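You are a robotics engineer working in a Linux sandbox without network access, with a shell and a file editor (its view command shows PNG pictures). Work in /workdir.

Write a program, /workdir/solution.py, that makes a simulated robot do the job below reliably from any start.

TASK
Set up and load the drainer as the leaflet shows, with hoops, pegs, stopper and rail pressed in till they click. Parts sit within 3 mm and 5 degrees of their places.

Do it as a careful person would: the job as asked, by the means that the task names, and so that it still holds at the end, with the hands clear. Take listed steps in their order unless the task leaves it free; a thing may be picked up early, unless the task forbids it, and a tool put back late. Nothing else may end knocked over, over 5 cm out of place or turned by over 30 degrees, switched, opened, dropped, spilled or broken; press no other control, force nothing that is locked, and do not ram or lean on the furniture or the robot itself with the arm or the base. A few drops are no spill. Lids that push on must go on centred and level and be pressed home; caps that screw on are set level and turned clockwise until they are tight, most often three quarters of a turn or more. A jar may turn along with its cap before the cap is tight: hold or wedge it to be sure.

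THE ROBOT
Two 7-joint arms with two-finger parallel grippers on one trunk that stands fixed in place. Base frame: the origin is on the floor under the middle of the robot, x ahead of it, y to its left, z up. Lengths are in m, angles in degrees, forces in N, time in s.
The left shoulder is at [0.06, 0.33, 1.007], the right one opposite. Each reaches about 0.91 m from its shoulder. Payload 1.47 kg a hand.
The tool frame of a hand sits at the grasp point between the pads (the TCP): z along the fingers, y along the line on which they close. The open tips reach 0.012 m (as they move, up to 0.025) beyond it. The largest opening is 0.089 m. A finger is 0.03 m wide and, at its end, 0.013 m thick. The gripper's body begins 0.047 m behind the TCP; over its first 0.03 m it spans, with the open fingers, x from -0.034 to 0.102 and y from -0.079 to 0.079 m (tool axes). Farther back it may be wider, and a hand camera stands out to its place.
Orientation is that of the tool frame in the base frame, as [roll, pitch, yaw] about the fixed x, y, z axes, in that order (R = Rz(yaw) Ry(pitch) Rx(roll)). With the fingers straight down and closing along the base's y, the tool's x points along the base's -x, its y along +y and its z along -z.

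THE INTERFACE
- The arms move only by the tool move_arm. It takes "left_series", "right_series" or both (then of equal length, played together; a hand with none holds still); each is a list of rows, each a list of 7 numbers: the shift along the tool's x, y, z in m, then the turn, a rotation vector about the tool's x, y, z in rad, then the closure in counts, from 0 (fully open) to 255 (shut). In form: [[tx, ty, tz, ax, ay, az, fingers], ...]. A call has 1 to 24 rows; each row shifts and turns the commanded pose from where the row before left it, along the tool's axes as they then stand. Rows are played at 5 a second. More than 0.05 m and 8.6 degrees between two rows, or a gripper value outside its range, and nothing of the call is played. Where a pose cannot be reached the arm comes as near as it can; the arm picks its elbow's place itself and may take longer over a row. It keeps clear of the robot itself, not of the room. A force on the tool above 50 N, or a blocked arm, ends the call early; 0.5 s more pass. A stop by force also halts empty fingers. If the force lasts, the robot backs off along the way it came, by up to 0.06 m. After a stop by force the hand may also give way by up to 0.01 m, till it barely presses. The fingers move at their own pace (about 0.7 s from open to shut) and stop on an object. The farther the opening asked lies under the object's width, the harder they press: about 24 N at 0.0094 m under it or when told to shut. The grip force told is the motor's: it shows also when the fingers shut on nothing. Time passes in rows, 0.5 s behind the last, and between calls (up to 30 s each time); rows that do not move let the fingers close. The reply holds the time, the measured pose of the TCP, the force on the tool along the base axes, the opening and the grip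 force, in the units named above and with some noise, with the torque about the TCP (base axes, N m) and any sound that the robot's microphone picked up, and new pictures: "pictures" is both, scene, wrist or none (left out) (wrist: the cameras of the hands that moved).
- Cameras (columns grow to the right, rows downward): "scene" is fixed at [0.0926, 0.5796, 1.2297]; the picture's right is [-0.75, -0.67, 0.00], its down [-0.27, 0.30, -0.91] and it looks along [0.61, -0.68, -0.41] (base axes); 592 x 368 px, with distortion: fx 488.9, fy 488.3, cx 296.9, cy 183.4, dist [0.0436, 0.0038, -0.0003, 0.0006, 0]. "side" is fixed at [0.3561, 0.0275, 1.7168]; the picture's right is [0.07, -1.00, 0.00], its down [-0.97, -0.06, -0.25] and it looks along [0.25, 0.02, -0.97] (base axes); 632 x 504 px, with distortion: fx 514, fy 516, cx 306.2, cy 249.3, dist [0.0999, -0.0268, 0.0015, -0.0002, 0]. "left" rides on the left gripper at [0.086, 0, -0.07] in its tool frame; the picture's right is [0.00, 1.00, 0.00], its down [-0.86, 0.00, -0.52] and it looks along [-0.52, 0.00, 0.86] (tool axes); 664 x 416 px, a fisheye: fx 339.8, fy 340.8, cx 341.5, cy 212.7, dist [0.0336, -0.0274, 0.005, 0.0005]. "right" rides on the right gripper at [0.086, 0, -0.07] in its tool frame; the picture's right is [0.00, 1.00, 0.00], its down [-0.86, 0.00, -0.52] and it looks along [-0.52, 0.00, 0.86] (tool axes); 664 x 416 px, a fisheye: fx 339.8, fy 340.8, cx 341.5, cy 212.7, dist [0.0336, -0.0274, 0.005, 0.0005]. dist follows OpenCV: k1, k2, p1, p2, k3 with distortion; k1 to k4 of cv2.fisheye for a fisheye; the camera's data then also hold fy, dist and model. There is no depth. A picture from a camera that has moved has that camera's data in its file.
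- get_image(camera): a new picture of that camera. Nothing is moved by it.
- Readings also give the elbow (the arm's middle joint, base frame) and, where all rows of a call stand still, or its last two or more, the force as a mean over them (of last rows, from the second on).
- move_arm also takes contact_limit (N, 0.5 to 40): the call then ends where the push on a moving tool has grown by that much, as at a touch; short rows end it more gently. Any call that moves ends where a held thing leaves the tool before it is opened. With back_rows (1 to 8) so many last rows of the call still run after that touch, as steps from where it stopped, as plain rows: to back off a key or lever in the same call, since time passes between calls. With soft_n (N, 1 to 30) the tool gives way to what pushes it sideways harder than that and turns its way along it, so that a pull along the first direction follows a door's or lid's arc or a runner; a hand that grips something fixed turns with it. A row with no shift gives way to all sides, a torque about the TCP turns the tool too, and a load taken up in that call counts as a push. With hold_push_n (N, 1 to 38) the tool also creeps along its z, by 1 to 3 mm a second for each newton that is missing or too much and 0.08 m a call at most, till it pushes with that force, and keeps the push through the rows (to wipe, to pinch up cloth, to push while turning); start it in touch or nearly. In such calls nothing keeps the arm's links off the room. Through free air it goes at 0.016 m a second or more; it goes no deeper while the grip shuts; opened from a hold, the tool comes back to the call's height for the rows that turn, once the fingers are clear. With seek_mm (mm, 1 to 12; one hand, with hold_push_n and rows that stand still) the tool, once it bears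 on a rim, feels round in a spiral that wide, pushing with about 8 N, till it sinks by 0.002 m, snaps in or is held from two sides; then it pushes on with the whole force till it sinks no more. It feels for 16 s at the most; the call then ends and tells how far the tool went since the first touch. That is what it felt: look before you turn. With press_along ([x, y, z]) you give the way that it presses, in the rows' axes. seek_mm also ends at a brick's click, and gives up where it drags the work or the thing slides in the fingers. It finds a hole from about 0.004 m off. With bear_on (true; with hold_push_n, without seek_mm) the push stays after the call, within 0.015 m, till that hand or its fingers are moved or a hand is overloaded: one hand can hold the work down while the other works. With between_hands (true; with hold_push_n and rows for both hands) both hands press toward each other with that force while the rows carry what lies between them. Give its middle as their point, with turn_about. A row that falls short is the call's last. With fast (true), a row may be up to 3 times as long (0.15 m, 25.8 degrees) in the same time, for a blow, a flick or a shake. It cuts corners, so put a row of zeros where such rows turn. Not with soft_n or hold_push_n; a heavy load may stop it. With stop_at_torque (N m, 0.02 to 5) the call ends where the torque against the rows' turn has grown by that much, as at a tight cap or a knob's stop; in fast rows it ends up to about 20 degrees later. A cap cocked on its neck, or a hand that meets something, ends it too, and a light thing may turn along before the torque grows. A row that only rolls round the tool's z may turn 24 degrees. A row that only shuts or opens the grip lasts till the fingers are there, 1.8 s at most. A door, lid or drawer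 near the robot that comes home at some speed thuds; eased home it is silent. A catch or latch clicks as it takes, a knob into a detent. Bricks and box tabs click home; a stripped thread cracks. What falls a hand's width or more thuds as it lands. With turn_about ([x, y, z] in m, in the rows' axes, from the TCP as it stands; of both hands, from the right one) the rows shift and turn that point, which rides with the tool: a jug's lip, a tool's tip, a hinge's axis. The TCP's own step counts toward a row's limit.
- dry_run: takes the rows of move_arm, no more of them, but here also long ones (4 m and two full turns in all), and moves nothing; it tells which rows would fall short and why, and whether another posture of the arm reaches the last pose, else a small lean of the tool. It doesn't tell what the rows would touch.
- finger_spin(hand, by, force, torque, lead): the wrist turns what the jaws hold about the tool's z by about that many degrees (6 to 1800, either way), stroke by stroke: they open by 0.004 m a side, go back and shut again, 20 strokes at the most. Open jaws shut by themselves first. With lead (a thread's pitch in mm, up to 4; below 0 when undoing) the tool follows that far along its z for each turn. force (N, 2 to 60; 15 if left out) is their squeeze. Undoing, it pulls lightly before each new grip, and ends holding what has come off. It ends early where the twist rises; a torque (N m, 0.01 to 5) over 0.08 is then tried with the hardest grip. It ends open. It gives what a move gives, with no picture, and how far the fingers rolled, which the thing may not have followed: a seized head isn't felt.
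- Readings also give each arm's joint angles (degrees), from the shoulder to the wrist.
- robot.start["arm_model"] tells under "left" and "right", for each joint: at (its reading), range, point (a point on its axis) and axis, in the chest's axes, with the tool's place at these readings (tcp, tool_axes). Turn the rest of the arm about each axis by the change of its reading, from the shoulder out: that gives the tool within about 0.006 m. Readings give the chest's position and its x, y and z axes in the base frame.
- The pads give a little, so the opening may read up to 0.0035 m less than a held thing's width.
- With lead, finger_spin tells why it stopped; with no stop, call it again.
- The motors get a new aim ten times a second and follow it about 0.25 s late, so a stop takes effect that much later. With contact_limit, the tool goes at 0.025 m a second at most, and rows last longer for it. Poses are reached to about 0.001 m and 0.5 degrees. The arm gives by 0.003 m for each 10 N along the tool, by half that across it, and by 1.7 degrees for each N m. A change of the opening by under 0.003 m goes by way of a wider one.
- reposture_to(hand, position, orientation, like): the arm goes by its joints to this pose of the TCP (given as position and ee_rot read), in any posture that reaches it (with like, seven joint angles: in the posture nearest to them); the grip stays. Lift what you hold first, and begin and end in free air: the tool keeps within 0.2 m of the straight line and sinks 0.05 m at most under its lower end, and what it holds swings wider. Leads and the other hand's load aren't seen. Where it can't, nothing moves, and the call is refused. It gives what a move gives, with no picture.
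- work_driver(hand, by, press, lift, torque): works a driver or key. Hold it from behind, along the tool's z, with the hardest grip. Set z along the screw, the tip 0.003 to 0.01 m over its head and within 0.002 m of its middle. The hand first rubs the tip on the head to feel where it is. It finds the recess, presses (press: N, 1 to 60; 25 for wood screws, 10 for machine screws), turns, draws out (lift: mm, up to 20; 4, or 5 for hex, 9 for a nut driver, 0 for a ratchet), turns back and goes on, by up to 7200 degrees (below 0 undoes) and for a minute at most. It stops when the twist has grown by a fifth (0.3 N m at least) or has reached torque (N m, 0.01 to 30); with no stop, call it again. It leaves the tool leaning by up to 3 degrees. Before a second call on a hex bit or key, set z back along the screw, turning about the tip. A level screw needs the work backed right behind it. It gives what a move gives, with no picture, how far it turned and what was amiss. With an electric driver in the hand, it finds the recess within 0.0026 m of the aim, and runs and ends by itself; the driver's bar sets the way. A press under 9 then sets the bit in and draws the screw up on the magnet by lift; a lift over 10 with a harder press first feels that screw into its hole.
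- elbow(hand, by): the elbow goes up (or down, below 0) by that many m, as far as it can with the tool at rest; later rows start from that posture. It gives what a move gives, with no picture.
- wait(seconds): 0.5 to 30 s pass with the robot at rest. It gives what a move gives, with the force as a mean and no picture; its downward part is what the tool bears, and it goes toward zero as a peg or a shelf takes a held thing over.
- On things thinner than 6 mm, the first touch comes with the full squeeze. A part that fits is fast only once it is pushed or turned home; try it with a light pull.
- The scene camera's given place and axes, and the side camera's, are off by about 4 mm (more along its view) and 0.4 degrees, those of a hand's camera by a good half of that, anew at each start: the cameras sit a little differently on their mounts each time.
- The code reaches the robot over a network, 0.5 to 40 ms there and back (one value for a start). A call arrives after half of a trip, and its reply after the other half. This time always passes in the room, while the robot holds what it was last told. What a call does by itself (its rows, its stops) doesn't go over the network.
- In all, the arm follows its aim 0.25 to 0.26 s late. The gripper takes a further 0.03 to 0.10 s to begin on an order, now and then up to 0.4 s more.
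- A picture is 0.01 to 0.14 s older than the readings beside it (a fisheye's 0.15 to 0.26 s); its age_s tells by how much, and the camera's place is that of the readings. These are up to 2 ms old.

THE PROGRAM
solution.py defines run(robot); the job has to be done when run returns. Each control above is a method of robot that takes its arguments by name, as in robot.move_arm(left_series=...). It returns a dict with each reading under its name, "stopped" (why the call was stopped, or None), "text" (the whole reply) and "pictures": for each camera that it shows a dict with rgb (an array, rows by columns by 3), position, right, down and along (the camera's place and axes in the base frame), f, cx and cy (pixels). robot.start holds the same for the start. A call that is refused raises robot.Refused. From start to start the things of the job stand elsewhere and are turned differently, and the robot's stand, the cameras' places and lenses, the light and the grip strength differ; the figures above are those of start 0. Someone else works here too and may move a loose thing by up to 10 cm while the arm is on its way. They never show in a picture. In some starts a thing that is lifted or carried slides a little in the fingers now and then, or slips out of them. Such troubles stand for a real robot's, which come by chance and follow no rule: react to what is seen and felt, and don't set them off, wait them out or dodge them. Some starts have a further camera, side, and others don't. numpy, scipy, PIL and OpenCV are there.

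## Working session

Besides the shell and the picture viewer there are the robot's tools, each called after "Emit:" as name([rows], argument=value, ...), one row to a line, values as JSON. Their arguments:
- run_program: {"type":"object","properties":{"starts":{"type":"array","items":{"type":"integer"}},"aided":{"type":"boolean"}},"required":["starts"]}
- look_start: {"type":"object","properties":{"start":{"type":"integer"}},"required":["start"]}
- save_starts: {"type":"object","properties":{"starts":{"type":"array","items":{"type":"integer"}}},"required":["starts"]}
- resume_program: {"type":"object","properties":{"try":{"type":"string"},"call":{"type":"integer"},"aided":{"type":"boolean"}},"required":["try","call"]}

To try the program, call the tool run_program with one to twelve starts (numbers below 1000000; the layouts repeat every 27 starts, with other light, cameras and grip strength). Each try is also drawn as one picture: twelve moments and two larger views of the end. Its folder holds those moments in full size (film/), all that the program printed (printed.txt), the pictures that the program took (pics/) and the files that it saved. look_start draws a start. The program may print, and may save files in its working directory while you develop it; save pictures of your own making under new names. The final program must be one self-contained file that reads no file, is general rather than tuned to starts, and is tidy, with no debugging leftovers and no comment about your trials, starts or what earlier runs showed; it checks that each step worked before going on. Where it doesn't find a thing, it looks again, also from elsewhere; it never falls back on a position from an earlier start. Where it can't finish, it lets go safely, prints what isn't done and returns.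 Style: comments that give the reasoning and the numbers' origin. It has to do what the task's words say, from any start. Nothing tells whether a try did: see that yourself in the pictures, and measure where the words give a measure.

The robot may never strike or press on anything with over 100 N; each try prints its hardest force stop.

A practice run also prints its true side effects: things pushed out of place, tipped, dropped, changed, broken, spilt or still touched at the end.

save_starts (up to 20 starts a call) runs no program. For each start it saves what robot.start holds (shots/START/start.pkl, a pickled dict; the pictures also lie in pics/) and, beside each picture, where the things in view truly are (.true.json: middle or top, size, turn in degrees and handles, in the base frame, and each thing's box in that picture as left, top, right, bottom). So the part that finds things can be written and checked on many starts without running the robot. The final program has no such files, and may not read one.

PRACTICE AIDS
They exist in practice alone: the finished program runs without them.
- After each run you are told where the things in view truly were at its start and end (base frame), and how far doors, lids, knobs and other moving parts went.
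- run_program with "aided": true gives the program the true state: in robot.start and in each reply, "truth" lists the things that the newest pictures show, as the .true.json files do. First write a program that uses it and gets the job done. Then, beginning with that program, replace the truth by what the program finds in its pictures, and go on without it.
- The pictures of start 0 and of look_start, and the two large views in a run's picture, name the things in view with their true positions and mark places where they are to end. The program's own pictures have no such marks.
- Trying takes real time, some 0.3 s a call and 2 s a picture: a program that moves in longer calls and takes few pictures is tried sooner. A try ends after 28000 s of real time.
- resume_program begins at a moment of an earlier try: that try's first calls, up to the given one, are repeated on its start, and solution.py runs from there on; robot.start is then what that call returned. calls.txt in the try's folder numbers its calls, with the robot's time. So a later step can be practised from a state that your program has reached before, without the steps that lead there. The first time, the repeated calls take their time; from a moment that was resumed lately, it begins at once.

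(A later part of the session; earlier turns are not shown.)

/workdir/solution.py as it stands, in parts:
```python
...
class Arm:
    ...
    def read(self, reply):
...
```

```bash
cd /workdir && sed -n 1440,1900p cand_v4.py
```

```text
    def look(self, *arms):
        """A picture from each of the arms. A still row first: a picture is up to 0.26 s old."""
        reply = self.robot.move_arm(pictures="wrist", **{a.side + "_series": [[0] * 6 + [a.closure]] for a in arms})
        for arm in self.arms:
            arm.read(reply)
        self.listen(reply)
        return [View(reply["pictures"][arm.side]["rgb"], arm, self.hands()) for arm in arms]


# ---------------------------------------------------------------- finding things

# Where the left camera stands, the point on the table that it looks at, and
# the heading of its picture's top; mirrored for the right. The headings differ
# so that an error in a camera's mount cannot pass for a shift of the base.
SURVEY = [((0.53, 0.10, 1.05), (0.66, 0.04), -140), ((0.75, 0.04, 1.05), (0.68, 0.02), -60),
          ((0.79, 0.27, 1.04), (0.72, 0.23), 0), ((0.60, 0.38, 1.06), (0.65, 0.28), 60)]
# Tall things first: once known, they explain what they hide and what looks like the others.
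PARTS = [(SAUCERS, 2), (GLASSES, 2), (RAILS, 1), (HOOPS, 3), (CUPS, 1), (PEGS, 2), (DIVIDERS, 1), (STOPPERS, 1)]
GOOD_MATCH = 0.5            # a part in its true pose gets 0.6 to 0.9; its look-alikes seldom get 0.5
SURE_MATCH = 0.8
RESTING = doubt((3, 3, 1), (1, 1, 3)), 8    # how far off a guess is for a thing that stands square
LEVEL = 0.01                # the doubt in the tilt of what lies flat on the table
PEG_TURNED = at(z=57.7 * MM) @ about(EX, 180)
SAUCER_TURNED = at(z=14 * MM) @ about(EX, 180)
CUP_TURNED = at(x=-11 * MM) @ about(EZ, 180)    # its body is then in the same place


def ranked(candidates):
    return sorted(candidates, key=lambda candidate: -candidate[0])


class Finder(Mover):
    """Finds the things, and keeps track of them."""

    def __init__(self, robot):
        super().__init__(robot)
        self.hints = collections.defaultdict(list)      # kind -> poses that every search tries as well

    def all_of(self, kind):
        return [thing for thing in self.things if thing.kind is kind]

    def survey(self):
        """Find the base, calibrate both cameras on it, then find the board and the parts."""
        start = [View(self.robot.start["pictures"][arm.side]["rgb"], arm, self.hands()) for arm in self.arms]
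        views = []
        for shift in (0, -0.08):
            for arm, side in zip(self.arms, (1, -1)):
                for eye, target, heading in SURVEY:
                    camera = aimed(np.add(eye, (shift, 0, -shift)) * (1, side, 1),
                                   (target[0], target[1] * side, 0.75), heading * side)
                    tool = camera @ inverse(arm.mount)
                    postures, strains = arm.postures(tool)
                    if self.get_to(arm, tool, postures[np.argmin(strains + effort(postures, arm.joints))]):
                        views += self.look(arm)
            if self.calibrate(start, views):
                break
        else:
            raise Trouble("the base and the parts board are nowhere to be seen")
        self.hints[SAUCERS] = [rack @ turn for rack in self.racks() for turn in (UPRIGHT, SAUCER_TURNED)]
        corners = apply(self.board.pose, BOARD.corners)
        search = Search(views, corners.min(0) - 0.06, corners.max(0) + 0.06, 2 * MM)
        for kind, count in PARTS:
            self.admit(self.candidates(kind, search, kind.stances[:1], (0, -BOARD_THICKNESS), count + 6, RESTING),
                       views, count)
        for kind, count in PARTS:
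            for _ in range(count - len(self.all_of(kind))):
                # Not as it is usually laid out: have a closer look where its colour and edges are likeliest.
                found = self.candidates(kind, search, kind.stances, (0, -BOARD_THICKNESS), 20, RESTING)
                self.seek(kind, *(thing.middle for _, thing in ranked(found)[:1]))

    def calibrate(self, start, views):
        """The base is large and rich in edges, so it shows how the cameras really sit."""
        search, mounts = Search(views, (0.4, -0.6), (0.95, 0.6), 5 * MM), [arm.mount for arm in self.arms]
        for guess in search.guesses(TRAY, TRAY.stances, np.arange(0.70, 0.81, 0.01))[:5]:
            base = Thing(TRAY, guess)
            # The mounts' errors shift an edge by up to 10 pixels, and the rim's two edges are only 4 apart.
            # So base and mounts are fitted together from the first, from wide to narrow.
            for window in (26, 18, 12, 5):
                found = fit({base: doubt(window / 5, (LEVEL, LEVEL, 1.5))}, start + views, [], window, self.arms)
            if match(found) > 0.6:
                self.board = self.find_board(search, base)
                self.things, self.room = [base, self.board], [Thing(SURROUNDINGS, self.board.pose)]
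                return True
            for arm, mount in zip(self.arms, mounts):
                arm.mount = mount
        return False

    def find_board(self, search, base):
        """Its holders stand in a row, so a fit may settle beside the truth: it is tried shifted along the row too."""
        def best(guesses, spread):
            boards = [Thing(PARTS_BOARD, guess) for guess in guesses]
            return max(boards, key=lambda board: match(fit({board: spread}, search.views, [base], 14)))

        guesses = search.guesses(PARTS_BOARD, [UPRIGHT], [base.pose[2, 3]])
        board = best(guesses[:3], doubt((5, 5, 0.05), (LEVEL, LEVEL, 1.5)))
        for shifts in (range(-30, 31, 10), [0]):
            board = best([board.pose @ at(x=shift * MM) for shift in shifts],
                         doubt((5, 1, 0.05), (LEVEL, LEVEL, 0.2), board.pose[:3, :3]))
        return board

    def racks(self):
        """The poses of a saucer that stands in one of the board's racks."""
        return self.board.pose @ pose(place=lattice(SAUCER_RACKS, (60,), (0,)) * MM) @ SAUCERS.stances[0]

    def is_free(self, thing):
        """Whether a pose is possible: not inside the board, nor in or on the very spot of a known thing."""
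        core, slab = thing.kind.core, np.array([*BOARD_HALF, 100]) * MM
        if thing.kind is SAUCERS:   # turned round it looks much the same, but its foot is then in the rack's wall
            core = np.vstack([core, lattice((0,), (0,), range(14)) * MM])
        corners = apply(inverse(self.board.pose) @ thing.pose, thing.shape.corners)
        return not (inside(corners, 5 * MM - slab, slab * (1, 1, 0) - 5 * MM).any()
                    or any(t.shape.nearest(apply(inverse(t.pose) @ thing.pose, core), MM) < -1.4 * MM
                           or t.kind is thing.kind and np.linalg.norm(t.middle - thing.middle) < 10 * MM
                           for t in self.obstacles()))

    def merit(self, thing, views, *stages):
        """Fit a guess, in stages of (doubt, window); tells how well edges and colour bear it out, or 0."""
        scene = self.obstacles()
        for spread, window in stages:
            found = fit({thing: spread}, views, scene, window)
        colour = tint(thing, views, scene, [t for t in self.things
                                            if t.kind.colour == thing.kind.colour and t.kind is not TRAY])
        pale = colour < (0.12 if thing.kind is SAUCERS else 0.24)       # a saucer's only colour is a thin blue rim
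        faint = match(found) * length(found) < GOOD_MATCH * (length(found) + 2)     # two readings fit anywhere
        afloat = gaps(thing.shape, thing.pose[None], scene, 6 * MM)[0] >= 6 * MM    # twice the error of a poor fit
        return 0 if pale or faint or afloat or not self.is_free(thing) else match(found) * np.sqrt(colour)

    def candidates(self, kind, search, stances, heights, count, *stages):
        """The likeliest things of a kind in a search, fitted: (merit, thing). Heights are mm above the board."""
        guesses = self.hints[kind] + search.guesses(kind, stances, self.board.pose[2, 3] + np.array(heights) * MM)
        possible = filter(self.is_free, (Thing(kind, guess) for guess in guesses))
        things = itertools.islice(possible, count + len(self.hints[kind]))
        found = [(self.merit(thing, search.views, *stages), thing) for thing in things]
        turned = [Thing(kind, thing.pose @ CUP_TURNED) for merit, thing in found if merit and kind is CUPS]
        return found + [(self.merit(thing, search.views, *stages), thing) for thing in turned]

    def admit(self, candidates, views, count):
        """Add up to count of the candidates to what is known, the best first; gives them."""
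        added = []
        for merit, thing in ranked(candidates):
            if merit and len(added) < count and self.merit(thing, views, (doubt(0.7, 0.7), 4)):
                added.append(thing)
                self.things.append(thing)
        return added

    def identify(self, kind, views, spot):
        """The likeliest thing of a kind in the views of a spot, however it may lie or lean: (merit, thing)."""
        fine, coarse = (Search(views, spot - 0.15, spot + 0.15, cell) for cell in (2 * MM, 4 * MM))
        found = self.candidates(kind, fine, kind.stances, (-BOARD_THICKNESS, 0, FLOOR), 8, RESTING, (doubt(2, 3), 6))
        if max((merit for merit, _ in found), default=0) < 0.62:
            found += self.candidates(kind, coarse, kind.askew(), (-10, 2, 14, 30), 30,
                                     (doubt(6, 8), 18), (doubt(2, 3), 8))
        return ranked([(0, None), *found])[0]

    def look_round(self, spot, count=3, size=0.07, earlier=()):
        """Pictures of a spot on the table from different sides, by the hands that are free."""
        points = spot + lattice((-size, 0, size), (-size, 0, size), (0,))
        points[:, 2] = self.board.pose[2, 3] + 0.03
        views, free = [], [arm for arm in self.arms if not arm.load]
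        for _ in range(count):
            for arm in free:        # open fingers hide less
                if gaps(hand_shape(89), arm.pose[None], self.obstacles(), 0.02)[0] >= 0.02:
                    arm.jaws(1)
            arm = self.face(free, points, None, unlike([*earlier, *views], spot))
            views += self.look(arm) if arm else []
        return views

    def seek(self, kind, *likely):
        """Look for a thing: at the likely spots, then all along the board. Gives it, or None.

        A part in plain view gets a merit of 0.6 to 0.8 (a saucer, with its little colour, 0.5), a look-alike
        under 0.5. What gets less is looked at from more sides, and is taken only if there is nothing better.
        """
        spots = apply(self.board.pose, lattice((0.27, 0, -0.27), (0.06, -0.08), (0,)))
        found, sure = [(0, None)], 0.42 if kind is SAUCERS else 0.53
        for spot in [*likely, *sorted(spots, key=lambda spot: sum(np.linalg.norm(spot - near) for near in likely))]:
            views = self.look_round(spot)
            merit, thing = self.identify(kind, views, spot)
            if 0 < merit < sure:
                if any(t and np.linalg.norm(t.middle - thing.middle) < 0.02 for _, t in found):
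                    continue
                views += self.look_round(thing.middle, 2, 0.03, views)
                merit, thing = self.identify(kind, views, thing.middle)
            found.append((merit, thing))
            if merit >= sure:
                break
        thing = ranked(found)[0][1]
        self.things += [thing] if thing else []
        return thing

    def put(self, thing, place):
        """Give a thing a new pose; what it holds goes along."""
        for part in [part for part, holder in self.holders.items() if holder is thing]:
            self.put(part, place @ inverse(thing.pose) @ part.pose)
        thing.pose = place

    def confirm(self, thing, views, guesses):
        """Refit a thing from each guess (pose, doubt, window); tells whether the views bear one out.

        The likeliest guess comes first. A bolder one can always be bent to fit
        a little better, so it has to win by a clear margin: two readings at least.
        """
        first, best, needed, scene = thing.pose, None, 0, self.obstacles()
        for thing.pose, spread, window in guesses:
            expected = length(traces([thing], views, scene))
            found = fit({thing: spread}, views, scene, window)
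            score = match(found) + 0.2 * tint(thing, views, scene)
            if length(found) > 0.6 * expected and score > needed:
                needed = score + max(0.04, 2 / length(found))
                best = thing.pose if match(found) > GOOD_MATCH else best
                if match(found) > SURE_MATCH:
                    break
        thing.pose = first
        if best is not None:
            self.put(thing, best)
        return best is not None

    def still_there(self, thing, views):
        """Whether a thing rests about where it is thought to."""
        if thing.kind is TRAY:
            spreads = doubt((1.5, 1.5, 0.1), (LEVEL, LEVEL, 1)), doubt((6, 6, 0.1), (LEVEL, LEVEL, 4))
        else:
            spreads = doubt((1, 1, 0.4), (0.5, 0.5, 1.5)), doubt((5, 5, 1.5), (3, 3, 6))
        known = thing.pose
        guesses = [(known, spreads[0], 8), (known, spreads[1], 24)]
        if thing in self.shaken:        # unclicked, it can lean by 7 degrees in its socket
            plumb = pose(spin(swing(known[:3, 2], EZ)) @ known[:3, :3], known[:3, 3])
            guesses += [(plumb @ about(EY, lean), doubt(1, 2), 12) for lean in (-7, 0, 7)]
        return self.confirm(thing, views, guesses)

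    def find_again(self, thing, *likely):
        """Look for a thing that is not where it should be."""
        parts = [part for part in self.holders if part is not thing and self.root(part) is thing]
        self.things = [t for t in self.things if t is not thing and t not in parts]
        self.holders.pop(thing, None)
        self.hints[thing.kind].append(thing.pose)
        found = self.seek(thing.kind, thing.middle, *likely)
        self.hints[thing.kind].pop()
        if found:
            self.put(thing, found.pose)
            self.things[self.things.index(found)] = thing
            self.things += parts

    def root(self, thing):
        return self.root(self.holders[thing]) if thing in self.holders else thing

    def audit(self, views, but):
        """Make sure that no loose thing in full view has been moved by someone else."""
        for thing in list(self.things):
            if thing in (but, self.board) or thing in self.holders:
                continue
            found = traces([thing], views, self.obstacles())
            if length(found) > 10 and match(found) < 0.25 and not self.still_there(thing, views):
                self.find_again(thing)
                raise Trouble(f"the {thing.kind.name} was not where it had been")


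# ---------------------------------------------------------------- the job

SEATED = 4 * MM     # nearer its seat than this, a part is in; on a rim it is 8 mm or more above
SHALLOW = 2.5 * MM  # a grip less deep than this is no deeper than the error in its height


class Step:
    """One part to be put in its place.

    place is its pose in the frame of its holder, whose axes serve for the rest.
    entry lists the offsets (mm) by which it gets there: at the first it is
    measured, well clear of everything, and from the last it goes straight down.
    tight is the axis along which it has the least room. Once it is in, it
    settles by sag and can lie off by play (mm along, degrees about the axes).
    It enters turned by slant and is let go `drop` mm above its seat.
    """

    def __init__(self, kind, holder, place, entry, play=(0.4, 0.4), tight=EX, sag=np.eye(4), slant=np.eye(4), drop=0):
        self.kind, self.holder, self.place, self.clicks = kind, holder, place, kind in CLICKING
        self.entry, self.play, self.tight, self.sag = np.array(entry) * MM, play, tight, sag
        self.slant, self.drop, self.part = slant, drop * MM, None
        self.failures = self.detours = 0


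def descent(top, bottom, x=0.0):
    """Offsets on the way straight down, enough of them for the arm to learn its lag by."""
    return [(x, 0, z) for z in np.linspace(top, bottom, 6)]


def on_floor(spot):
    return at(*np.array([*spot, FLOOR]) * MM)


def socket(kind, spot, depth):
    return Step(kind, TRAY, on_floor(spot), descent(depth + 16, depth + 3))


def tipped(forward, degrees):
    """A standing saucer with its lower edge so many mm, and its top so many degrees, toward its hollow side."""
    return at(57 * MM, 0, (14 + forward) * MM) @ about(EY, degrees) @ at(-57 * MM, 0, -14 * MM)


def leaflet():
    """The leaflet's steps 2 to 9; step 1 is the base as it stands."""
    return ([socket(HOOPS, slot, 12) for slot in HOOP_SLOTS]
            + [socket(PEGS, spot, 12) for spot in PEG_SOCKETS]
            + [socket(STOPPERS, DRAIN, 8), socket(RAILS, RAIL_SLOT, 12)]
            # The hook has 1.5 mm of play either way, and half a newton sideways on the top bar unclicks the
            # rail. So the cup comes down well off the bars and moves over last, with its 13 mm lip just above.
            # Let go, it swings about its hook till it rests on the lower bar.
            + [Step(CUPS, RAILS, at(-21.5 * MM, 0, 27 * MM), [(-12, 0, 36), *descent(29, 18, -2.5), (0, 0, 16)],
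                    ((0.6, 2, 0.4), (0.2, 0.6, 0.4)), sag=at(z=0.085) @ about(EY, -1.5) @ at(z=-0.085)),
               # The divider's foot meets the hook 84 mm, the cup's mouth 81 mm and its ribs 76 mm above its seat.
               # It keeps toward the hook, for a touch on the other side adds to the pull of the cup's weight.
               Step(DIVIDERS, CUPS, at(-5.5 * MM, 0, 4 * MM), [(0, 0, 100), *descent(98, 86, 0.3)],
                    ((1, 0.6, 0.7), (0.6, 1, 1)), EY, drop=66)]
            # A saucer stands on the two ledges and leans back on a hoop. Upright, it passes the hoops with 2 mm
            # to spare, and a graze unclicks them. Tipped forward, it has the next hoop's top in its hollow
            # and 4 mm to spare. So the one farther from the pegs goes first.
            + [Step(SAUCERS, TRAY, at((x - 7.3) * MM, 0, 81.4 * MM) @ about(EY, 90), descent(82, 70) + descent(60, 12),
                    ((1, 0.4, 0.3), (0.3, 1.5, 1.5)), sag=tipped(0.5, -2.3), slant=tipped(-3.5, 12))
               for x in (-95, -65)]
            + [Step(GLASSES, TRAY, on_floor(spot), [(0, 0, 75), *descent(65, 18)], ((1.5, 1.5, 0.3), 0.3))
               for spot in PEG_SOCKETS])


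class Job(Finder):
    """Carries out the leaflet."""

    def __init__(self, robot):
        super().__init__(robot)
        self.steps = leaflet()

    def holder_of(self, step):
        holders = self.all_of(step.holder) or [self.seek(step.holder)]
        if not holders[0]:
            raise Trouble(f"the {step.holder.name} is nowhere to be seen")
        return holders[0]

    def goal_of(self, step):
        """The pose that the part is aimed at, and the holder's axes."""
        place = self.holder_of(step).pose
        return place @ step.place, place[:3, :3]

    def ends_of(self, step):
        """The poses in which the part may be let go, and the offset from them at which it is measured."""
        goal, axes = self.goal_of(step)
        return shifted(goal @ step.slant, step.drop * EZ) @ step.kind.twins, axes @ step.entry[0] - step.drop * EZ

    def fetch(self, thing, grip):
        """Look at the thing once more from close by, then grip it."""
        arm, planned = grip.arm, thing.pose
        arm.jaws(grip.width + grip.spare, on_the_way=True)
        self.travel(arm, hover_over(thing.pose @ inverse(grip.hold)), grip.posture)
        arm.jaws(grip.width + grip.spare)
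        views = self.look(arm)
        if not self.still_there(thing, views):
            self.find_again(thing)
            raise Trouble(f"the {thing.kind.name} was not where it had been")
        self.audit(views, thing)
        tool = thing.pose @ inverse(grip.hold)
        if thing.misfit(planned)[0] > 4 * MM or thing.misfit(planned)[1] > 6:
            raise Trouble(f"the {thing.kind.name} has shifted")
        touched = (arm.feel(tool @ at(z=-BACK_OFF)) or arm.feel(tool @ at(z=-4 * MM))
                   or arm.steady(tool, np.eye(3) / (0.8 * MM, 0.8 * MM, 1.2 * MM)))
        if grip.depth < SHALLOW and not touched:    # the tips feel for the board
            arm.feel(tool @ at(z=2 * MM))
        hindered = touched and apart(arm.pose, tool)[0] > 2.5 * MM
        if hindered:
            self.blocked.append(tool)
        else:
            arm.jaws(0)
        # The pads give, so the opening may read up to 3.5 mm under the part's width.
        if hindered or not max(grip.width - 4 * MM, 1.2 * MM) < arm.width < grip.width + 3 * MM:
            arm.jaws(grip.width + grip.spare)
            self.leave(arm)
            if thing not in self.holders:
                self.find_again(thing)
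            mishap = "met something on its way to" if hindered else "did not close well on"
            raise Trouble(f"the hand {mishap} the {thing.kind.name}")
        self.holders.pop(thing, None)
        miss = (inverse(arm.pose) @ tool)[:3, 3]
        arm.take(thing, shifted(grip.hold, miss * (1, 0, 1)))       # the pads centre it along y
        # Holders are up to 8 mm deep and fit closely, so the thing is eased out.
        arm.move(line(arm.aim, shifted(arm.aim, 12 * MM * EZ), 4.1 * MM))
        self.loosen(thing, 20)      # it has come out, so there is no doubt

    def leave(self, arm):
        back = arm.pose @ at(z=-BACK_OFF)
        arm.move(np.concatenate([line(arm.pose, back, 9 * MM), line(back, shifted(back, RISE * EZ), 0.025)]))

    def watch(self, arm, line_of_sight, weight):
        """Bring the other arm to where its camera sees what this one holds, if it can along the given line."""
        thing = arm.load
        points = thing.shape.points[::len(thing.shape.points) // 60]
        points = apply(thing.pose, points[points[:, 2] < 0.045] if thing.kind is DIVIDERS else points)
        self.face([self.other(arm)], points, thing, lambda rays: weight * (1 - np.abs(rays @ line_of_sight)))

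    def show(self, arm, closely=False):
        """Pictures of what an arm holds, by both cameras.

        A slide or a turn between the pads shows best from along the line on which they close.
        The twist of a thin plate shows only from a little to either side of its edge.
        """
        if not closely:
            self.watch(arm, arm.pose[:3, 1], 4)
            return self.look(*self.arms)
        views = []
        for turn, arms in ((-20, [self.other(arm)]), (20, self.arms)):
            self.watch(arm, (arm.load.pose @ about(EZ, turn))[:3, 0], 20)
            views += self.look(*arms)
        return views

    def find_in_hand(self, arm, views):
        """Find out how the held thing sits; tells whether it could be made out.

        It can slide and turn between the pads, but they centre and square it
        better than a camera can see. A saucer's wall and the divider's head have some play.
        """
        thing, axes = arm.load, arm.pose[:3, :3]
        pads = arm.pose @ at(z=0.015)
        lever = thing.middle - pads[:3, 3]
        play, twist = {SAUCERS: (0.7, 0.7), DIVIDERS: (0.3, 1.2)}.get(thing.kind, (0.01, 0.01))
        near, far = (doubt((shift, play, shift), (twist * turn, turn, twist * turn), axes, lever)
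                     for shift, turn in ((0.8, 1.0), (3, 4)))
        downhill = axes[2, 1] * axes[:, 1] - EZ
        slid = [shifted(pads @ about(EY, turn) @ inverse(pads) @ thing.pose, drop * MM * downhill)
                for drop, turn in ((0, 0), (7, 0), (0, 9), (0, -9), (-7, 0), (14, 0), (4, 20), (4, -20))]
        seen = (self.confirm(thing, views, [(thing.pose, near, 8)] + [(place, far, 18) for place in slid])
                or self.confirm(thing, views, [(thing.pose, doubt(3, 4, axes, lever), 18)]))
        if seen:
            fit({thing: near}, views, self.things, 6)
        arm.hold = inverse(arm.pose) @ thing.pose
        return seen or length(traces([thing], views, self.things)) < 25     # the pads hide too much to tell

    def find_base(self, views, sure=False):
        """Keep track of the base, which a press may shove a little.

        The survey places it to 0.2 mm, 250 readings only to 0.6 mm and 0.25 degrees. So a small
        change is taken over in part, and a large one only after two more pictures.
        """
        base = self.holder_of(self.steps[0])
        known, there = base.pose, self.still_there(base, views)
        readings, (distance, angle) = length(traces([base], views, self.things)), apart(known, base.pose)
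        if there and distance < 1.5 * MM and angle < 0.6:
            self.put(base, between(known, base.pose, readings / (readings + 500)))
        elif not sure:
            self.put(base, known)
            self.find_base(views + self.look_round(base.middle, 2), sure=True)
        elif not there or match(traces([base], views, self.things)) < 0.65:     # a slot's pitch off, it gets 0.55
            self.find_again(base)
            raise Trouble("the base is not where it had been")

    def locate(self, step, views):
        """Refit a part that has been put in; tells whether it sits within the task's 3 mm and 5 degrees."""
        thing, (goal, axes) = step.part, self.goal_of(step)
        there = thing.twin_of(goal)
        # Its seat leaves it little play, and that steadies the fit.
        seen = (self.confirm(thing, views, [(there @ step.sag, doubt(*step.play, axes), 8)])
                or self.confirm(thing, views, [(thing.pose, doubt(3, 3), 16), (there, doubt(6, 6), 24)]))
        distance, angle = thing.misfit(goal)
        # Nothing centres a glass, so it must keep the limit by the error of this measurement too.
        good = seen and distance < (2.2 if step.kind is GLASSES else 3) * MM and angle < (2.5 if step.clicks else 5)
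        if good and step.clicks:        # then it sits exactly on its seat
```

```bash
cd /workdir && sed -n 1900,2270p cand_v4.py
```

```text
        if good and step.clicks:        # then it sits exactly on its seat
            self.put(thing, goal)
        return good

    def check(self, step, views):
        """Make sure that a part sits in its place; a doubt is settled by two more pictures."""
        thing = step.part
        if self.locate(step, views):
            return
        views = views + self.look_round(thing.middle, 2)
        if self.locate(step, views):
            return
        there = self.still_there(thing, views)
        if step.clicks:
            self.loosen(thing, 4)
        if not (there and step.kind is RAILS):
            step.part = None
        if not there:
            self.find_again(thing)
        raise Trouble(f"the {thing.kind.name} does not sit in its place")

    def review(self):
        """Look at the drainer from three sides and check the rail and the load, for one part may nudge another."""
        views = self.look_round(self.holder_of(self.steps[0]).middle)
        self.find_base(views)
        for step in self.steps:
            if step.part and (step.kind is RAILS or not step.clicks):
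                self.check(step, views)

    def check_holders(self, step, views):
        """Make sure of the base, and of the parts that are to carry this one."""
        if step.holder is TRAY:
            return self.find_base(views)
        below = next(other for other in self.steps if other.kind is step.holder)
        self.check_holders(below, views)
        self.check(below, views)

    def height_left(self, arm, step):
        return arm.load.pose[2, 3] - self.goal_of(step)[0][2, 3]

    def aim(self, arm, step, aside):
        """Bring the held thing to its entry's end, aside of it along the tight axis; tells whether it got there."""
        goal, axes = self.goal_of(step)
        final = shifted(arm.load.twin_of(goal @ step.slant) @ inverse(arm.hold), aside * axes @ step.tight)
        stations = shifted(final, step.entry[1:] @ axes.T)
        nose = apply(arm.hold, np.array([0, 0, 72 * MM * (step.kind is CUPS)]))     # its foot, or the hook's lip
        return not arm.home_in(stations, nose)

    def land(self, arm, step):
        """Let the held thing down till it bears; tells whether it got in."""
        # Short rows where it enters and where it lands, for the arm stops 0.25 s late.
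        top = step.entry[-1, 2] / MM
        heights = top - np.r_[np.arange(1, 13, 0.9), np.arange(15, 120, 3.5)]
        heights = np.r_[heights[heights > 5], np.arange(3.6, -6.1, -1.2)]
        arm.play(shifted(arm.aim, (heights[:, None] - top) * MM * EZ), contact_limit=2.5 if step.clicks else 2)
        if step.clicks and self.height_left(arm, step) > SEATED:
            # It stands on the socket's rim. A harder push than this would turn it between the pads.
            arm.command(np.zeros((5, 6)), hold_push_n=4, seek_mm=3, press_along=(-arm.pose[2, :3]).tolist())
        return self.height_left(arm, step) < SEATED

    def sink(self, arm, step, height, force):
        """Let the held thing down to a height above its seat; gives the height that it has then."""
        way = (height - self.height_left(arm, step)) * self.goal_of(step)[1][:, 2]
        arm.play(line(arm.aim, shifted(arm.aim, way), 0.03), contact_limit=force)
        return self.height_left(arm, step)

    def hang(self, arm, step):
        """Let the cup down to a millimetre above the bar: to bear on it would pry at the rail."""
        height = self.sink(arm, step, 0.9 * MM, 3)
        if 1.6 * MM < height < SEATED:
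            height = self.sink(arm, step, 1.0 * MM, 3)
        return height < SEATED

    def slide_in(self, arm, step):
        """Set the divider 10 mm into its groove, which takes it from there: a hand that guided it on would pry too."""
        return self.sink(arm, step, step.drop, 2) < 72 * MM

    def tilt_in(self, arm, step):
        """Right the saucer just above the ledges, and stand it on them."""
        upright = arm.load.twin_of(self.goal_of(step)[0] @ tipped(0.5, 2)) @ inverse(arm.hold)
        if not arm.feel(shifted(upright, 3 * MM * EZ)):
            arm.play(line(arm.aim, shifted(upright, -6 * MM * EZ), 1.2 * MM), contact_limit=2)
        return self.height_left(arm, step) < SEATED

    def press(self, arm):
        """Press the held part home, unless it has clicked already. It takes 8 to 10 N, and slips at 18."""
        if arm.load not in self.fast:
            arm.play(line(arm.aim, shifted(arm.aim, -0.028 * EZ), 2.5 * MM), contact_limit=13)

    def click_again(self, arm, step, tool):
        """Grip a part that stands unclicked in its socket, press it and let go, till it stays clicked.

        A part that is held under strain does not click, or pops loose as the fingers open.
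        """
        for _ in range(6):
            if step.part in self.fast:
                return
            arm.feel(tool)
            arm.steady(tool, np.eye(3) / (0.5 * MM, 0.5 * MM, 2 * MM))
            arm.jaws(0)
            arm.take(step.part, inverse(arm.pose) @ step.part.twin_of(self.goal_of(step)[0]))
            self.press(arm)
            arm.let_go(arm.width + SPARE_TO_LEAVE)

    def reseat(self, step):
        """Click the rail home again, whatever hangs on it, by the top of a post.

        The fingers keep 3 mm from the cup, and open wide enough for a post that leans by 16 mm.
        """
        def grips():
            post = at(0, 55 * MM, 108 * MM + tip_reach(5 * MM))
            return np.array([self.goal_of(step)[0] @ twin @ post @ about(EZ, turn) @ DOWN
                             for twin in RAILS.twins for turn in (90, -90)])

        choices = [(strain, arm, k, posture) for arm in self.arms for k, grip in enumerate(grips())
                   for posture, strain in zip(*arm.postures(hover_over(grip)))]
        _, arm, k, posture = min(choices, key=lambda choice: choice[0])
        self.travel(arm, hover_over(grips()[k]), posture)
        arm.jaws(0.05)
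        self.find_base(self.look(arm))
        self.click_again(arm, step, grips()[k])
        self.leave(arm)
        if step.part in self.shaken:
            step.part = None
            raise Trouble("the rail will not click where it stands")
        self.put(step.part, self.goal_of(step)[0])
        self.review()

    def set_down(self, arm, step):
        """Set the held thing down in the place over which it is, and check it."""
        lower = {CUPS: self.hang, DIVIDERS: self.slide_in, SAUCERS: self.tilt_in}.get(step.kind, self.land)
        for aside in (0,) if step.clicks else (0, 0.7, -0.7, 0, 1.3, -1.3):    # a socket is felt for anyway
            views = self.show(arm, step.kind is DIVIDERS)
            if not self.find_in_hand(arm, views):
                raise Trouble(f"the {step.kind.name} cannot be made out in the hand")
            self.check_holders(step, views)
            above, clicked = arm.pose, self.fast
            if self.aim(arm, step, aside * MM) and clicked <= self.fast and lower(arm, step) and clicked <= self.fast:
                break
            arm.move(line(arm.aim, shifted(arm.aim, (above - arm.aim)[2, 3] * EZ), 0.03))
            arm.move(line(arm.aim, above, 0.01))
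            if clicked - self.fast:
                raise Trouble(f"the {step.kind.name} has unclicked a part")
        else:
            raise Trouble(f"the {step.kind.name} will not go into its place")
        seated = shifted(arm.pose, (arm.load.twin_of(self.goal_of(step)[0]) - arm.load.pose)[:3, 3] * (1, 1, 0))
        if step.clicks:
            self.press(arm)
        step.part, self.holders[arm.load] = arm.load, self.holder_of(step)
        # If the divider is held by its plate, its 12 mm head has to fall through between the pads.
        arm.let_go(max(arm.width + SPARE_TO_LEAVE, 24 * MM if step.drop else 0))
        if step.clicks:
            self.click_again(arm, step, seated)
        self.leave(arm)
        views = self.look(*self.arms)
        if step.part in self.shaken:
            if step.kind is PEGS:       # its ends look alike, but only its foot clicks
                del self.holders[step.part]
                step.part.pose = step.part.pose @ PEG_TURNED
            raise Trouble(f"the {step.kind.name} has not clicked")
        if clicked - self.fast:
            raise Trouble("a part has come unclicked")
        self.check_holders(step, views)
        self.check(step, views)

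    def free_places(self, thing, count):
        """Poses in which a thing can rest on the board with the most room round it. A saucer needs its rack."""
        if thing.kind is SAUCERS:
            return np.array([rack @ twin for rack in self.racks() for twin in SAUCERS.twins if not any(
                t is not thing and np.linalg.norm(t.middle - apply(rack, SAUCER.middle)) < 0.03 for t in self.things)])
        spots = self.board.pose @ pose(place=lattice(np.arange(-0.26, 0.27, 0.02), np.arange(-0.08, 0.03, 0.02), (0,)))
        points = np.vstack([apply(t.pose, t.shape.points) for t in self.things if t is not thing])
        points = points[points[:, 2] > self.board.pose[2, 3] + 3 * MM]
        room = np.array([np.linalg.norm(points[:, :2] - spot[:2, 3], axis=1).min() for spot in spots])
        places = []
        for _ in range(count):
            spot = spots[np.argmax(room)]
            room[apart(spots, spot)[0] < 0.08] = 0
            stances = thing.kind.stances[:1 if thing.kind in (CUPS, GLASSES) else 2]
            places += [spot @ about(EZ, heading) @ stance for stance in stances for heading in ROUND]
        places, others = np.array(places), [t for t in self.obstacles(thing)]
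        return places[gaps(thing.shape, shifted(places, 5 * MM * EZ), others, 4 * MM) >= 4 * MM]

    def pick_up(self, step):
        """Take the part for a step in a grip that will do for its place; gives the arm, if it holds it."""
        taken = [other.part for other in self.steps if other is not step]
        loose = [t for t in self.all_of(step.kind) if t not in taken] or [self.seek(step.kind)]
        if not loose[0]:
            step.failures += 2      # a search of the whole table counts for three tries
            raise Trouble(f"no {step.kind.name} is to be seen")
        # One that stands in this place already, though badly, has to go first.
        loose = [t for t in loose if t.misfit(self.goal_of(step)[0])[0] < 0.02] or loose
        thing, grip = min(((thing, self.plan(thing, *self.ends_of(step))) for thing in loose),
                          key=lambda choice: choice[1].cost if choice[1] else np.inf)
        # The very tips of the fingers hold a thing well enough to shift it, but may lose it as it is turned upright.
        risky = grip and grip.depth < SHALLOW and thing.pose[2, 2] < 0.7
        if (not grip or risky and step.detours < 2) and self.turn_round(thing, step, 1 if grip else 2):
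            step.detours += 1
            return None
        if not grip:
            self.make_room(thing)
            raise Trouble(f"no grip on the {thing.kind.name} was within reach")
        self.fetch(thing, grip)
        return grip.arm

    def in_the_way(self, step):
        """What later steps have put on or against the place of this one, in their order."""
        later = dict.fromkeys(other.kind for other in self.steps[self.steps.index(step):]
                              if not (other.clicks or other.kind is step.kind))
        pile = [Thing(step.kind, self.goal_of(step)[0])]
        for thing in [t for kind in later for t in self.all_of(kind) if t in self.holders]:
            if gaps(thing.shape, thing.pose[None], pile, 0.012)[0] < 0.012:
                pile.append(thing)
        return pile[1:]

    def take_away(self, thing):
        """Take a loaded part off the drainer again. An unclicked part leans under it, so both are found anew."""
        views = self.look_round(thing.middle, 2)
        for part in [*self.shaken, *(t for t in self.all_of(CUPS) if t in self.holders), thing]:
            self.still_there(part, views)
        if not self.move_aside(thing, self.free_places(thing, 3)):
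            self.make_room(thing)
            raise Trouble(f"no grip on the {thing.kind.name} was within reach")

    def do(self, step):
        """One try at a step."""
        arm, pile = next((arm for arm in self.arms if arm.load), None), self.in_the_way(step)
        if arm and (pile or step.part or arm.load.kind is not step.kind):
            self.lay_down(arm, self.free_places(arm.load, 3))
        elif step.part and step.kind is RAILS:
            self.reseat(step)
        elif pile:
            self.take_away(pile[-1])
        elif arm := arm or self.pick_up(step):
            self.carry(arm, *self.ends_of(step))
            self.set_down(arm, step)

    def turn_round(self, thing, step, moves):
        """No single grip serves both ends: begin to lay the thing, in so many moves at most, so that one does."""
        places, lies, onward = self.free_places(thing, 2), thing.pose, self.ends_of(step)
        for _ in range(moves if self.plan(thing, places, self.lift_for(thing)) else 0):
            known, costs = {}, []
            for thing.pose in places:
                key = (thing.pose[:3, 2 * thing.kind.round:].round(4) + 0.0).tobytes()      # twins count as one
                known[key] = known[key] if key in known else self.plan(thing, *onward)
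                costs.append(known[key].cost if known[key] else np.inf)
            thing.pose, costs = lies, np.array(costs)
            good = costs < costs.min(initial=np.inf) + 2
            if self.move_aside(thing, places[good], extra=costs[good]):
                return True
            places, onward = places[~good], (places[good], self.lift_for(thing))
        return False

    def move_aside(self, thing, places, **options):
        """Carry a thing to one of the places; tells whether a grip for that was within reach."""
        grip = self.plan(thing, places, self.lift_for(thing), **options)
        if grip:
            self.fetch(thing, grip)
            self.lay_down(grip.arm, places)
        return bool(grip)

    def make_room(self, thing):
        """No grip will do for a thing. If it does lie as was thought, move it or else a loose neighbour away."""
        known = thing.pose
        if thing not in self.holders:
            self.find_again(thing)
        if thing not in self.things or thing.misfit(known)[0] > 0.01:
            return
        if thing.kind.round:        # its grips are tried at other angles next time
            thing.pose = thing.pose @ about(EZ, 11)
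        near = {t: gaps(t.shape, t.pose[None], [thing], 0.1)[0] for t in self.things
                if t.kind in (CUPS, DIVIDERS, STOPPERS, GLASSES) and t is not thing and t not in self.holders}
        movable = [thing, *sorted((t for t in near if near[t] < 0.1), key=near.get)]
        for room, other in itertools.product((1 * MM, GRAZE), movable):
            if self.move_aside(other, self.free_places(other, 3), room=room):
                return

    def lift_for(self, thing):
        """How far above the board a carry ends; a saucer must clear its 65 mm rack."""
        return (0.085 if thing.kind is SAUCERS else 0.025) * EZ

    def lay_down(self, arm, places):
        """Put the held thing on the board, in the easiest of the places."""
        thing, lift = arm.load, self.lift_for(arm.load)
        place = self.carry(arm, places, lift)
        self.find_in_hand(arm, self.show(arm))
        for aside in (0, 0.8, -0.8, 1.6, -1.6):     # a rack is only 2 mm wider than a saucer
            final = shifted(thing.twin_of(place) @ inverse(arm.hold), aside * MM * self.board.pose[:3, 0])
            arm.move(line(arm.aim, shifted(arm.aim, (shifted(final, lift) - arm.aim)[2, 3] * EZ)))
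            arm.steady(shifted(final, lift - 0.012 * EZ), np.eye(3) / (0.6 * MM, 0.6 * MM, 2 * MM))
            if not arm.feel(shifted(final, 6 * MM * EZ)):
                arm.play(line(arm.aim, shifted(final, -0.01 * EZ), 1.5 * MM), contact_limit=2.5)
            if (arm.pose - final)[2, 3] < 0.012:
                break
        arm.let_go(arm.width + SPARE_TO_LEAVE)
        self.leave(arm)

    def recover(self, patience):
        """Find what a hand has lost, and lay down what it has held through more troubles than patience."""
        for arm in self.arms:
            thing = arm.load
            if thing and arm.has_lost_it():
                arm.load = None
                arm.play(line(arm.aim, shifted(arm.aim, 0.05 * EZ)))
                self.find_again(thing, arm.taken_from)
                if thing.kind is PEGS and thing.pose[:3, 2] @ (thing.middle - arm.taken_from + 0.03 * EZ) < 0:
                    thing.pose = thing.pose @ PEG_TURNED        # it topples away from where its foot was
            elif thing and arm.troubles > patience:
                self.lay_down(arm, self.free_places(thing, 3))

    def next_step(self):
        """The first step whose part is not, or no longer, in its place.

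        Of the parts that may be unclicked, one that is free goes first: if it is the culprit, it clears the others.
        """
        for step in self.steps:
            if step.part not in self.holders:
                step.part = None
        waiting = [step for step in self.steps if not step.part or step.part in self.shaken]
        free = (step for step in waiting if step.part and waiting[0].part and not self.in_the_way(step))
        return next(itertools.chain(free, waiting), None)

    def work(self):
        self.survey()
        for _ in range(6 * len(self.steps)):
            step = self.next_step()
            self.setbacks = step.failures if step else 0
            if self.setbacks > 9:
                return
            try:
                self.recover(1)
                if not step:
                    return self.review()
                self.do(step)
            except Exception as trouble:    # a refused call or a fit that breaks down also calls for a new try
                print(f"{step.kind.name if step else 'review'}: {trouble}")
                if step:
                    step.failures += 1
                for arm in self.arms:
                    arm.troubles += 1

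    def unload(self):
        self.recover(-1)

    def let_down(self):
        """If no way to a free place was found, a held thing is lowered over the board and let go where it bears."""
        for arm in self.arms:
            if arm.load and not arm.has_lost_it():
                # The board's middle is 0.14 m from its near edge.
                arm.feel(shifted(arm.aim, max(self.board.pose[0, 3] - 0.08 - arm.load.middle[0], 0) * EX))
                if arm.feel(shifted(arm.aim, ((self.board.pose - arm.aim)[2, 3] - 0.02) * EZ), 2.5):
                    arm.let_go(arm.width + SPARE_TO_LEAVE)
                    self.leave(arm)

    def clear_hands(self):
        for arm in self.arms:
            self.park(arm)


def run(robot):
    job = Job(robot)
    for stage in (job.work, job.unload, job.let_down, job.clear_hands):
        try:
            stage()
        except Exception as trouble:
            print(trouble)
    undone = [step.kind.name for step in job.steps if step.part not in job.holders or step.part in job.shaken]
    print("Not done: " + ", ".join(undone) if undone else "The drainer is set up and loaded.")
```

```bash
cd /workdir && cat dev.py | head -30; cat mk.py
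```

```text
import sys,glob,pickle,time,types,os
import numpy as np, cv2
def build(extra=''):
    src=''.join(open(f).read() for f in sorted(glob.glob('/workdir/src/[0-9]_*.py')))
    return src+extra
exec(compile(build(),'sol','exec'))
def save(name,rgb): cv2.imwrite('/workdir/v/'+name,np.ascontiguousarray(np.clip(rgb,0,255).astype(np.uint8)[...,::-1]))
class FArm:
    def __init__(s,n): s.name=n; s.mount=np.eye(4)
class FThing:
    def __init__(s,name,shape,pose_): s.name,s.shape,s.pose=name,shape,pose_
    @property
    def middle(s): return apply(s.pose,s.shape.middle)
SH={'drainer base':BASE,'brown parts board':BOARD,'saucer hoop':HOOP,'orange peg':PEG,'black drain stopper':STOPPER,'steel rail':RAIL,'hooked cutlery cup':CUP,'cup divider':DIVIDER,'saucer':SAUCER,'amber tea glass':GLASS}
KD={n:[k for k in (TRAY,PARTS_BOARD,HOOPS,PEGS,STOPPERS,RAILS,CUPS,DIVIDERS,SAUCERS,GLASSES) if k.shape is sh][0] for n,sh in SH.items()}
def true_pose(t):
    sh=SH[t['name']]; tilt=t.get('tilt',0); T=about(EZ,t['yaw'])
    if t['name']=='cup divider': T=T@about(EX,tilt)
    elif t['name']=='saucer': T=T@about(EY,tilt)
    T=shifted(T,np.array(t['centre'])-apply(T,sh.middle))
    return T
def true_things(tr):
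    out=[]
    for t in tr:
        if t['name'] in SH and not any(o.name==t['name'] and np.linalg.norm(o.c-t['centre'])<0.01 for o in out):
            o=Thing(KD[t['name']],true_pose(t)); o.name=t['name']; o.c=np.array(t['centre']); o.t=t; out.append(o)
    return out
def load_survey(f):
    d=pickle.load(open(f,'rb')); arms={h:FArm(h) for h in('left','right')}
    V=[]
import sys,glob,os
src=''.join(open(f).read() for f in sorted(glob.glob('/workdir/src/[0-9]_*.py')))
if len(sys.argv)>1 and sys.argv[1]=='final': pass
else:
    src+=open('/workdir/dbg.py').read()
    src+='\nONLY=[%s]'%os.environ.get('ONLY','')
    import pickle
    per={tuple(pickle.load(open('/workdir/shots/%s/start.pkl'%p.split(':')[0],'rb'))['left_position']):eval('[%s]'%p.split(':')[1]) for p in os.environ.get('PER','').split()}
    src+='\nPER=%r'%per
    src+='\nLIMIT=%s'%os.environ.get('LIMIT','1500')
    src+='\nRESUME=%r\n'%((('/workdir/runs/'+sys.argv[1],int(sys.argv[2])) if len(sys.argv)>2 else None),)
    if os.environ.get('EXP'): src+=open('/workdir/'+os.environ['EXP']).read()
compile(src,'s','exec'); open('/workdir/solution.py','w').write(src)
```

```bash
cd /workdir && export OMP_NUM_THREADS=1 OPENBLAS_NUM_THREADS=1 && (timeout 330 python3 -u t95.py 0 27 > /tmp/r1.txt 2>&1 &) ; timeout 330 python3 -u t99.py 300 340 stopper,cup,divider,glass > /tmp/r2.txt 2>&1; sleep 3; echo; cut -c1-150 /tmp/r1.txt | tail -40; echo; cut -c1-150 /tmp/r2.txt | tail -50
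```

```text
0 0 done 9 / 9 cpu 24 stoR0.8 raiR0.0 cupR1.2 divR3.3 divider[ 0.62 -0.13  0.76]
1 1 done 9 / 9 cpu 94 stoR1.8 raiR0.1 cupR1.4 divR2.9 cup[ 0.69 -0.35  0.8 ] stopper[ 0.63 -0.33  0.76]
2 2 done 9 / 9 cpu 37 stoL2.1 raiR0.0 cupR1.4 divR2.4 cup[ 0.73 -0.21  0.8 ] divider[ 0.56 -0.11  0.76]
divider: no grip on the divider was within reach
3 3 done 9 / 9 cpu 59 stoR0.6 raiR0.0 cupR2.1 divR2.8 cup[ 0.74 -0.2   0.8 ] divider[ 0.61 -0.11  0.76] stopper[ 0.61 -0.23  0.76]
4 4 done 9 / 9 cpu 14 stoR0.6 raiR0.0 cupR1.8 divR2.0 divider[ 0.76 -0.31  0.76] stopper[ 0.55 -0.37  0.76]
5 5 done 9 / 9 cpu 19 stoR2.6 raiR0.0 cupR0.7 divR4.3 stopper[ 0.77 -0.26  0.76]
6 6 done 9 / 9 cpu 19 stoR0.5 raiR0.0 cupR0.4 divR7.1 cup[ 0.74 -0.26  0.8 ] divider[ 0.64 -0.26  0.76] stopper[ 0.67 -0.32  0.76]
7 7 done 9 / 9 cpu 21 stoR2.1 raiR0.0 cupR0.4 divR2.9

3 300 OK   f0 d0 cpu 11 stoR0.7 stopper [ 0.57 -0.25  0.76] axis [0. 0. 1.]
4 301 OK   f0 d0 cpu 10 cupR2.2 cup [ 0.64 -0.29  0.8 ] axis [0. 0. 1.]
5 302 OK   f0 d1 cpu 86 divR2.4 divider [ 0.55 -0.36  0.76] axis [ 0.9 -0.3  0.1]
6 303 OK   f0 d0 cpu 27 glaR1.8 glass [0.59 0.15 0.79] axis [0. 0. 1.]
7 304 OK   f0 d0 cpu 10 stoR1.2 stopper [ 0.55 -0.23  0.76] axis [0. 0. 1.]
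8 305 OK   f0 d0 cpu 9 cupR2.2 cup [ 0.65 -0.33  0.8 ] axis [0. 0. 1.]
9 306 OK   f0 d0 cpu 10 divL2.2 divider [ 0.64 -0.24  0.76] axis [-0.6  0.8  0.1]
10 307 OK   f0 d0 cpu 17 glaL0.4 glass [0.54 0.31 0.79] axis [0. 0. 1.]
stopper: no grip on the stopper was within reach
11 308 OK   f1 d0 cpu 46 stoR4.3 stopper [ 0.79 -0.33  0.76] axis [0. 0. 1.]
12 309 OK   f0 d0 cpu 7 cupR1.6 cup [ 0.6 -0.3  0.8] axis [0. 0. 1.]
13 310 OK   f0 d0 cpu 7 divR1.2 divider [ 0.57 -0.41  0.76] axis [1.  0.3 0.1]
14 311 OK   f0 d0 cpu 16 glaL0.7 glass [0.63 0.35 0.79] axis [0. 0. 1.]
15 312 OK   f0 d0 cpu 10 stoR1.2 stopper [ 0.58 -0.16  0.76] axis [0. 0. 1.]
16 313 OK   f0 d0 cpu 8 cupR0.4 cup [ 0.64 -0.32  0.8 ] axis [0. 0. 1.]
17 314 OK   f0 d0 cpu 10 divL2.7 divider [ 0.54 -0.1   0.76] axis [-0.7 -0.7  0. ]
18 315 OK   f0 d0 cpu 17 glaL0.4 glass [0.61 0.29 0.79] axis [0. 0. 1.]
19 316 OK   f0 d0 cpu 9 stoR0.6 stopper [ 0.54 -0.12  0.76] axis [0. 0. 1.]
20 317 OK   f0 d0 cpu 7 cupR0.4 cup [ 0.71 -0.27  0.8 ] axis [0. 0. 1.]
21 318 OK   f0 d0 cpu 9 divR2.8 divider [ 0.62 -0.27  0.76] axis [-0.1  1.   0.1]
```

```bash
cd /workdir && cp cand_v4.py solution.py && cp cand_v4.py final_v4.py && python3 -c "import ast;ast.parse(open('solution.py').read())"
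```

```text
(no output)
```

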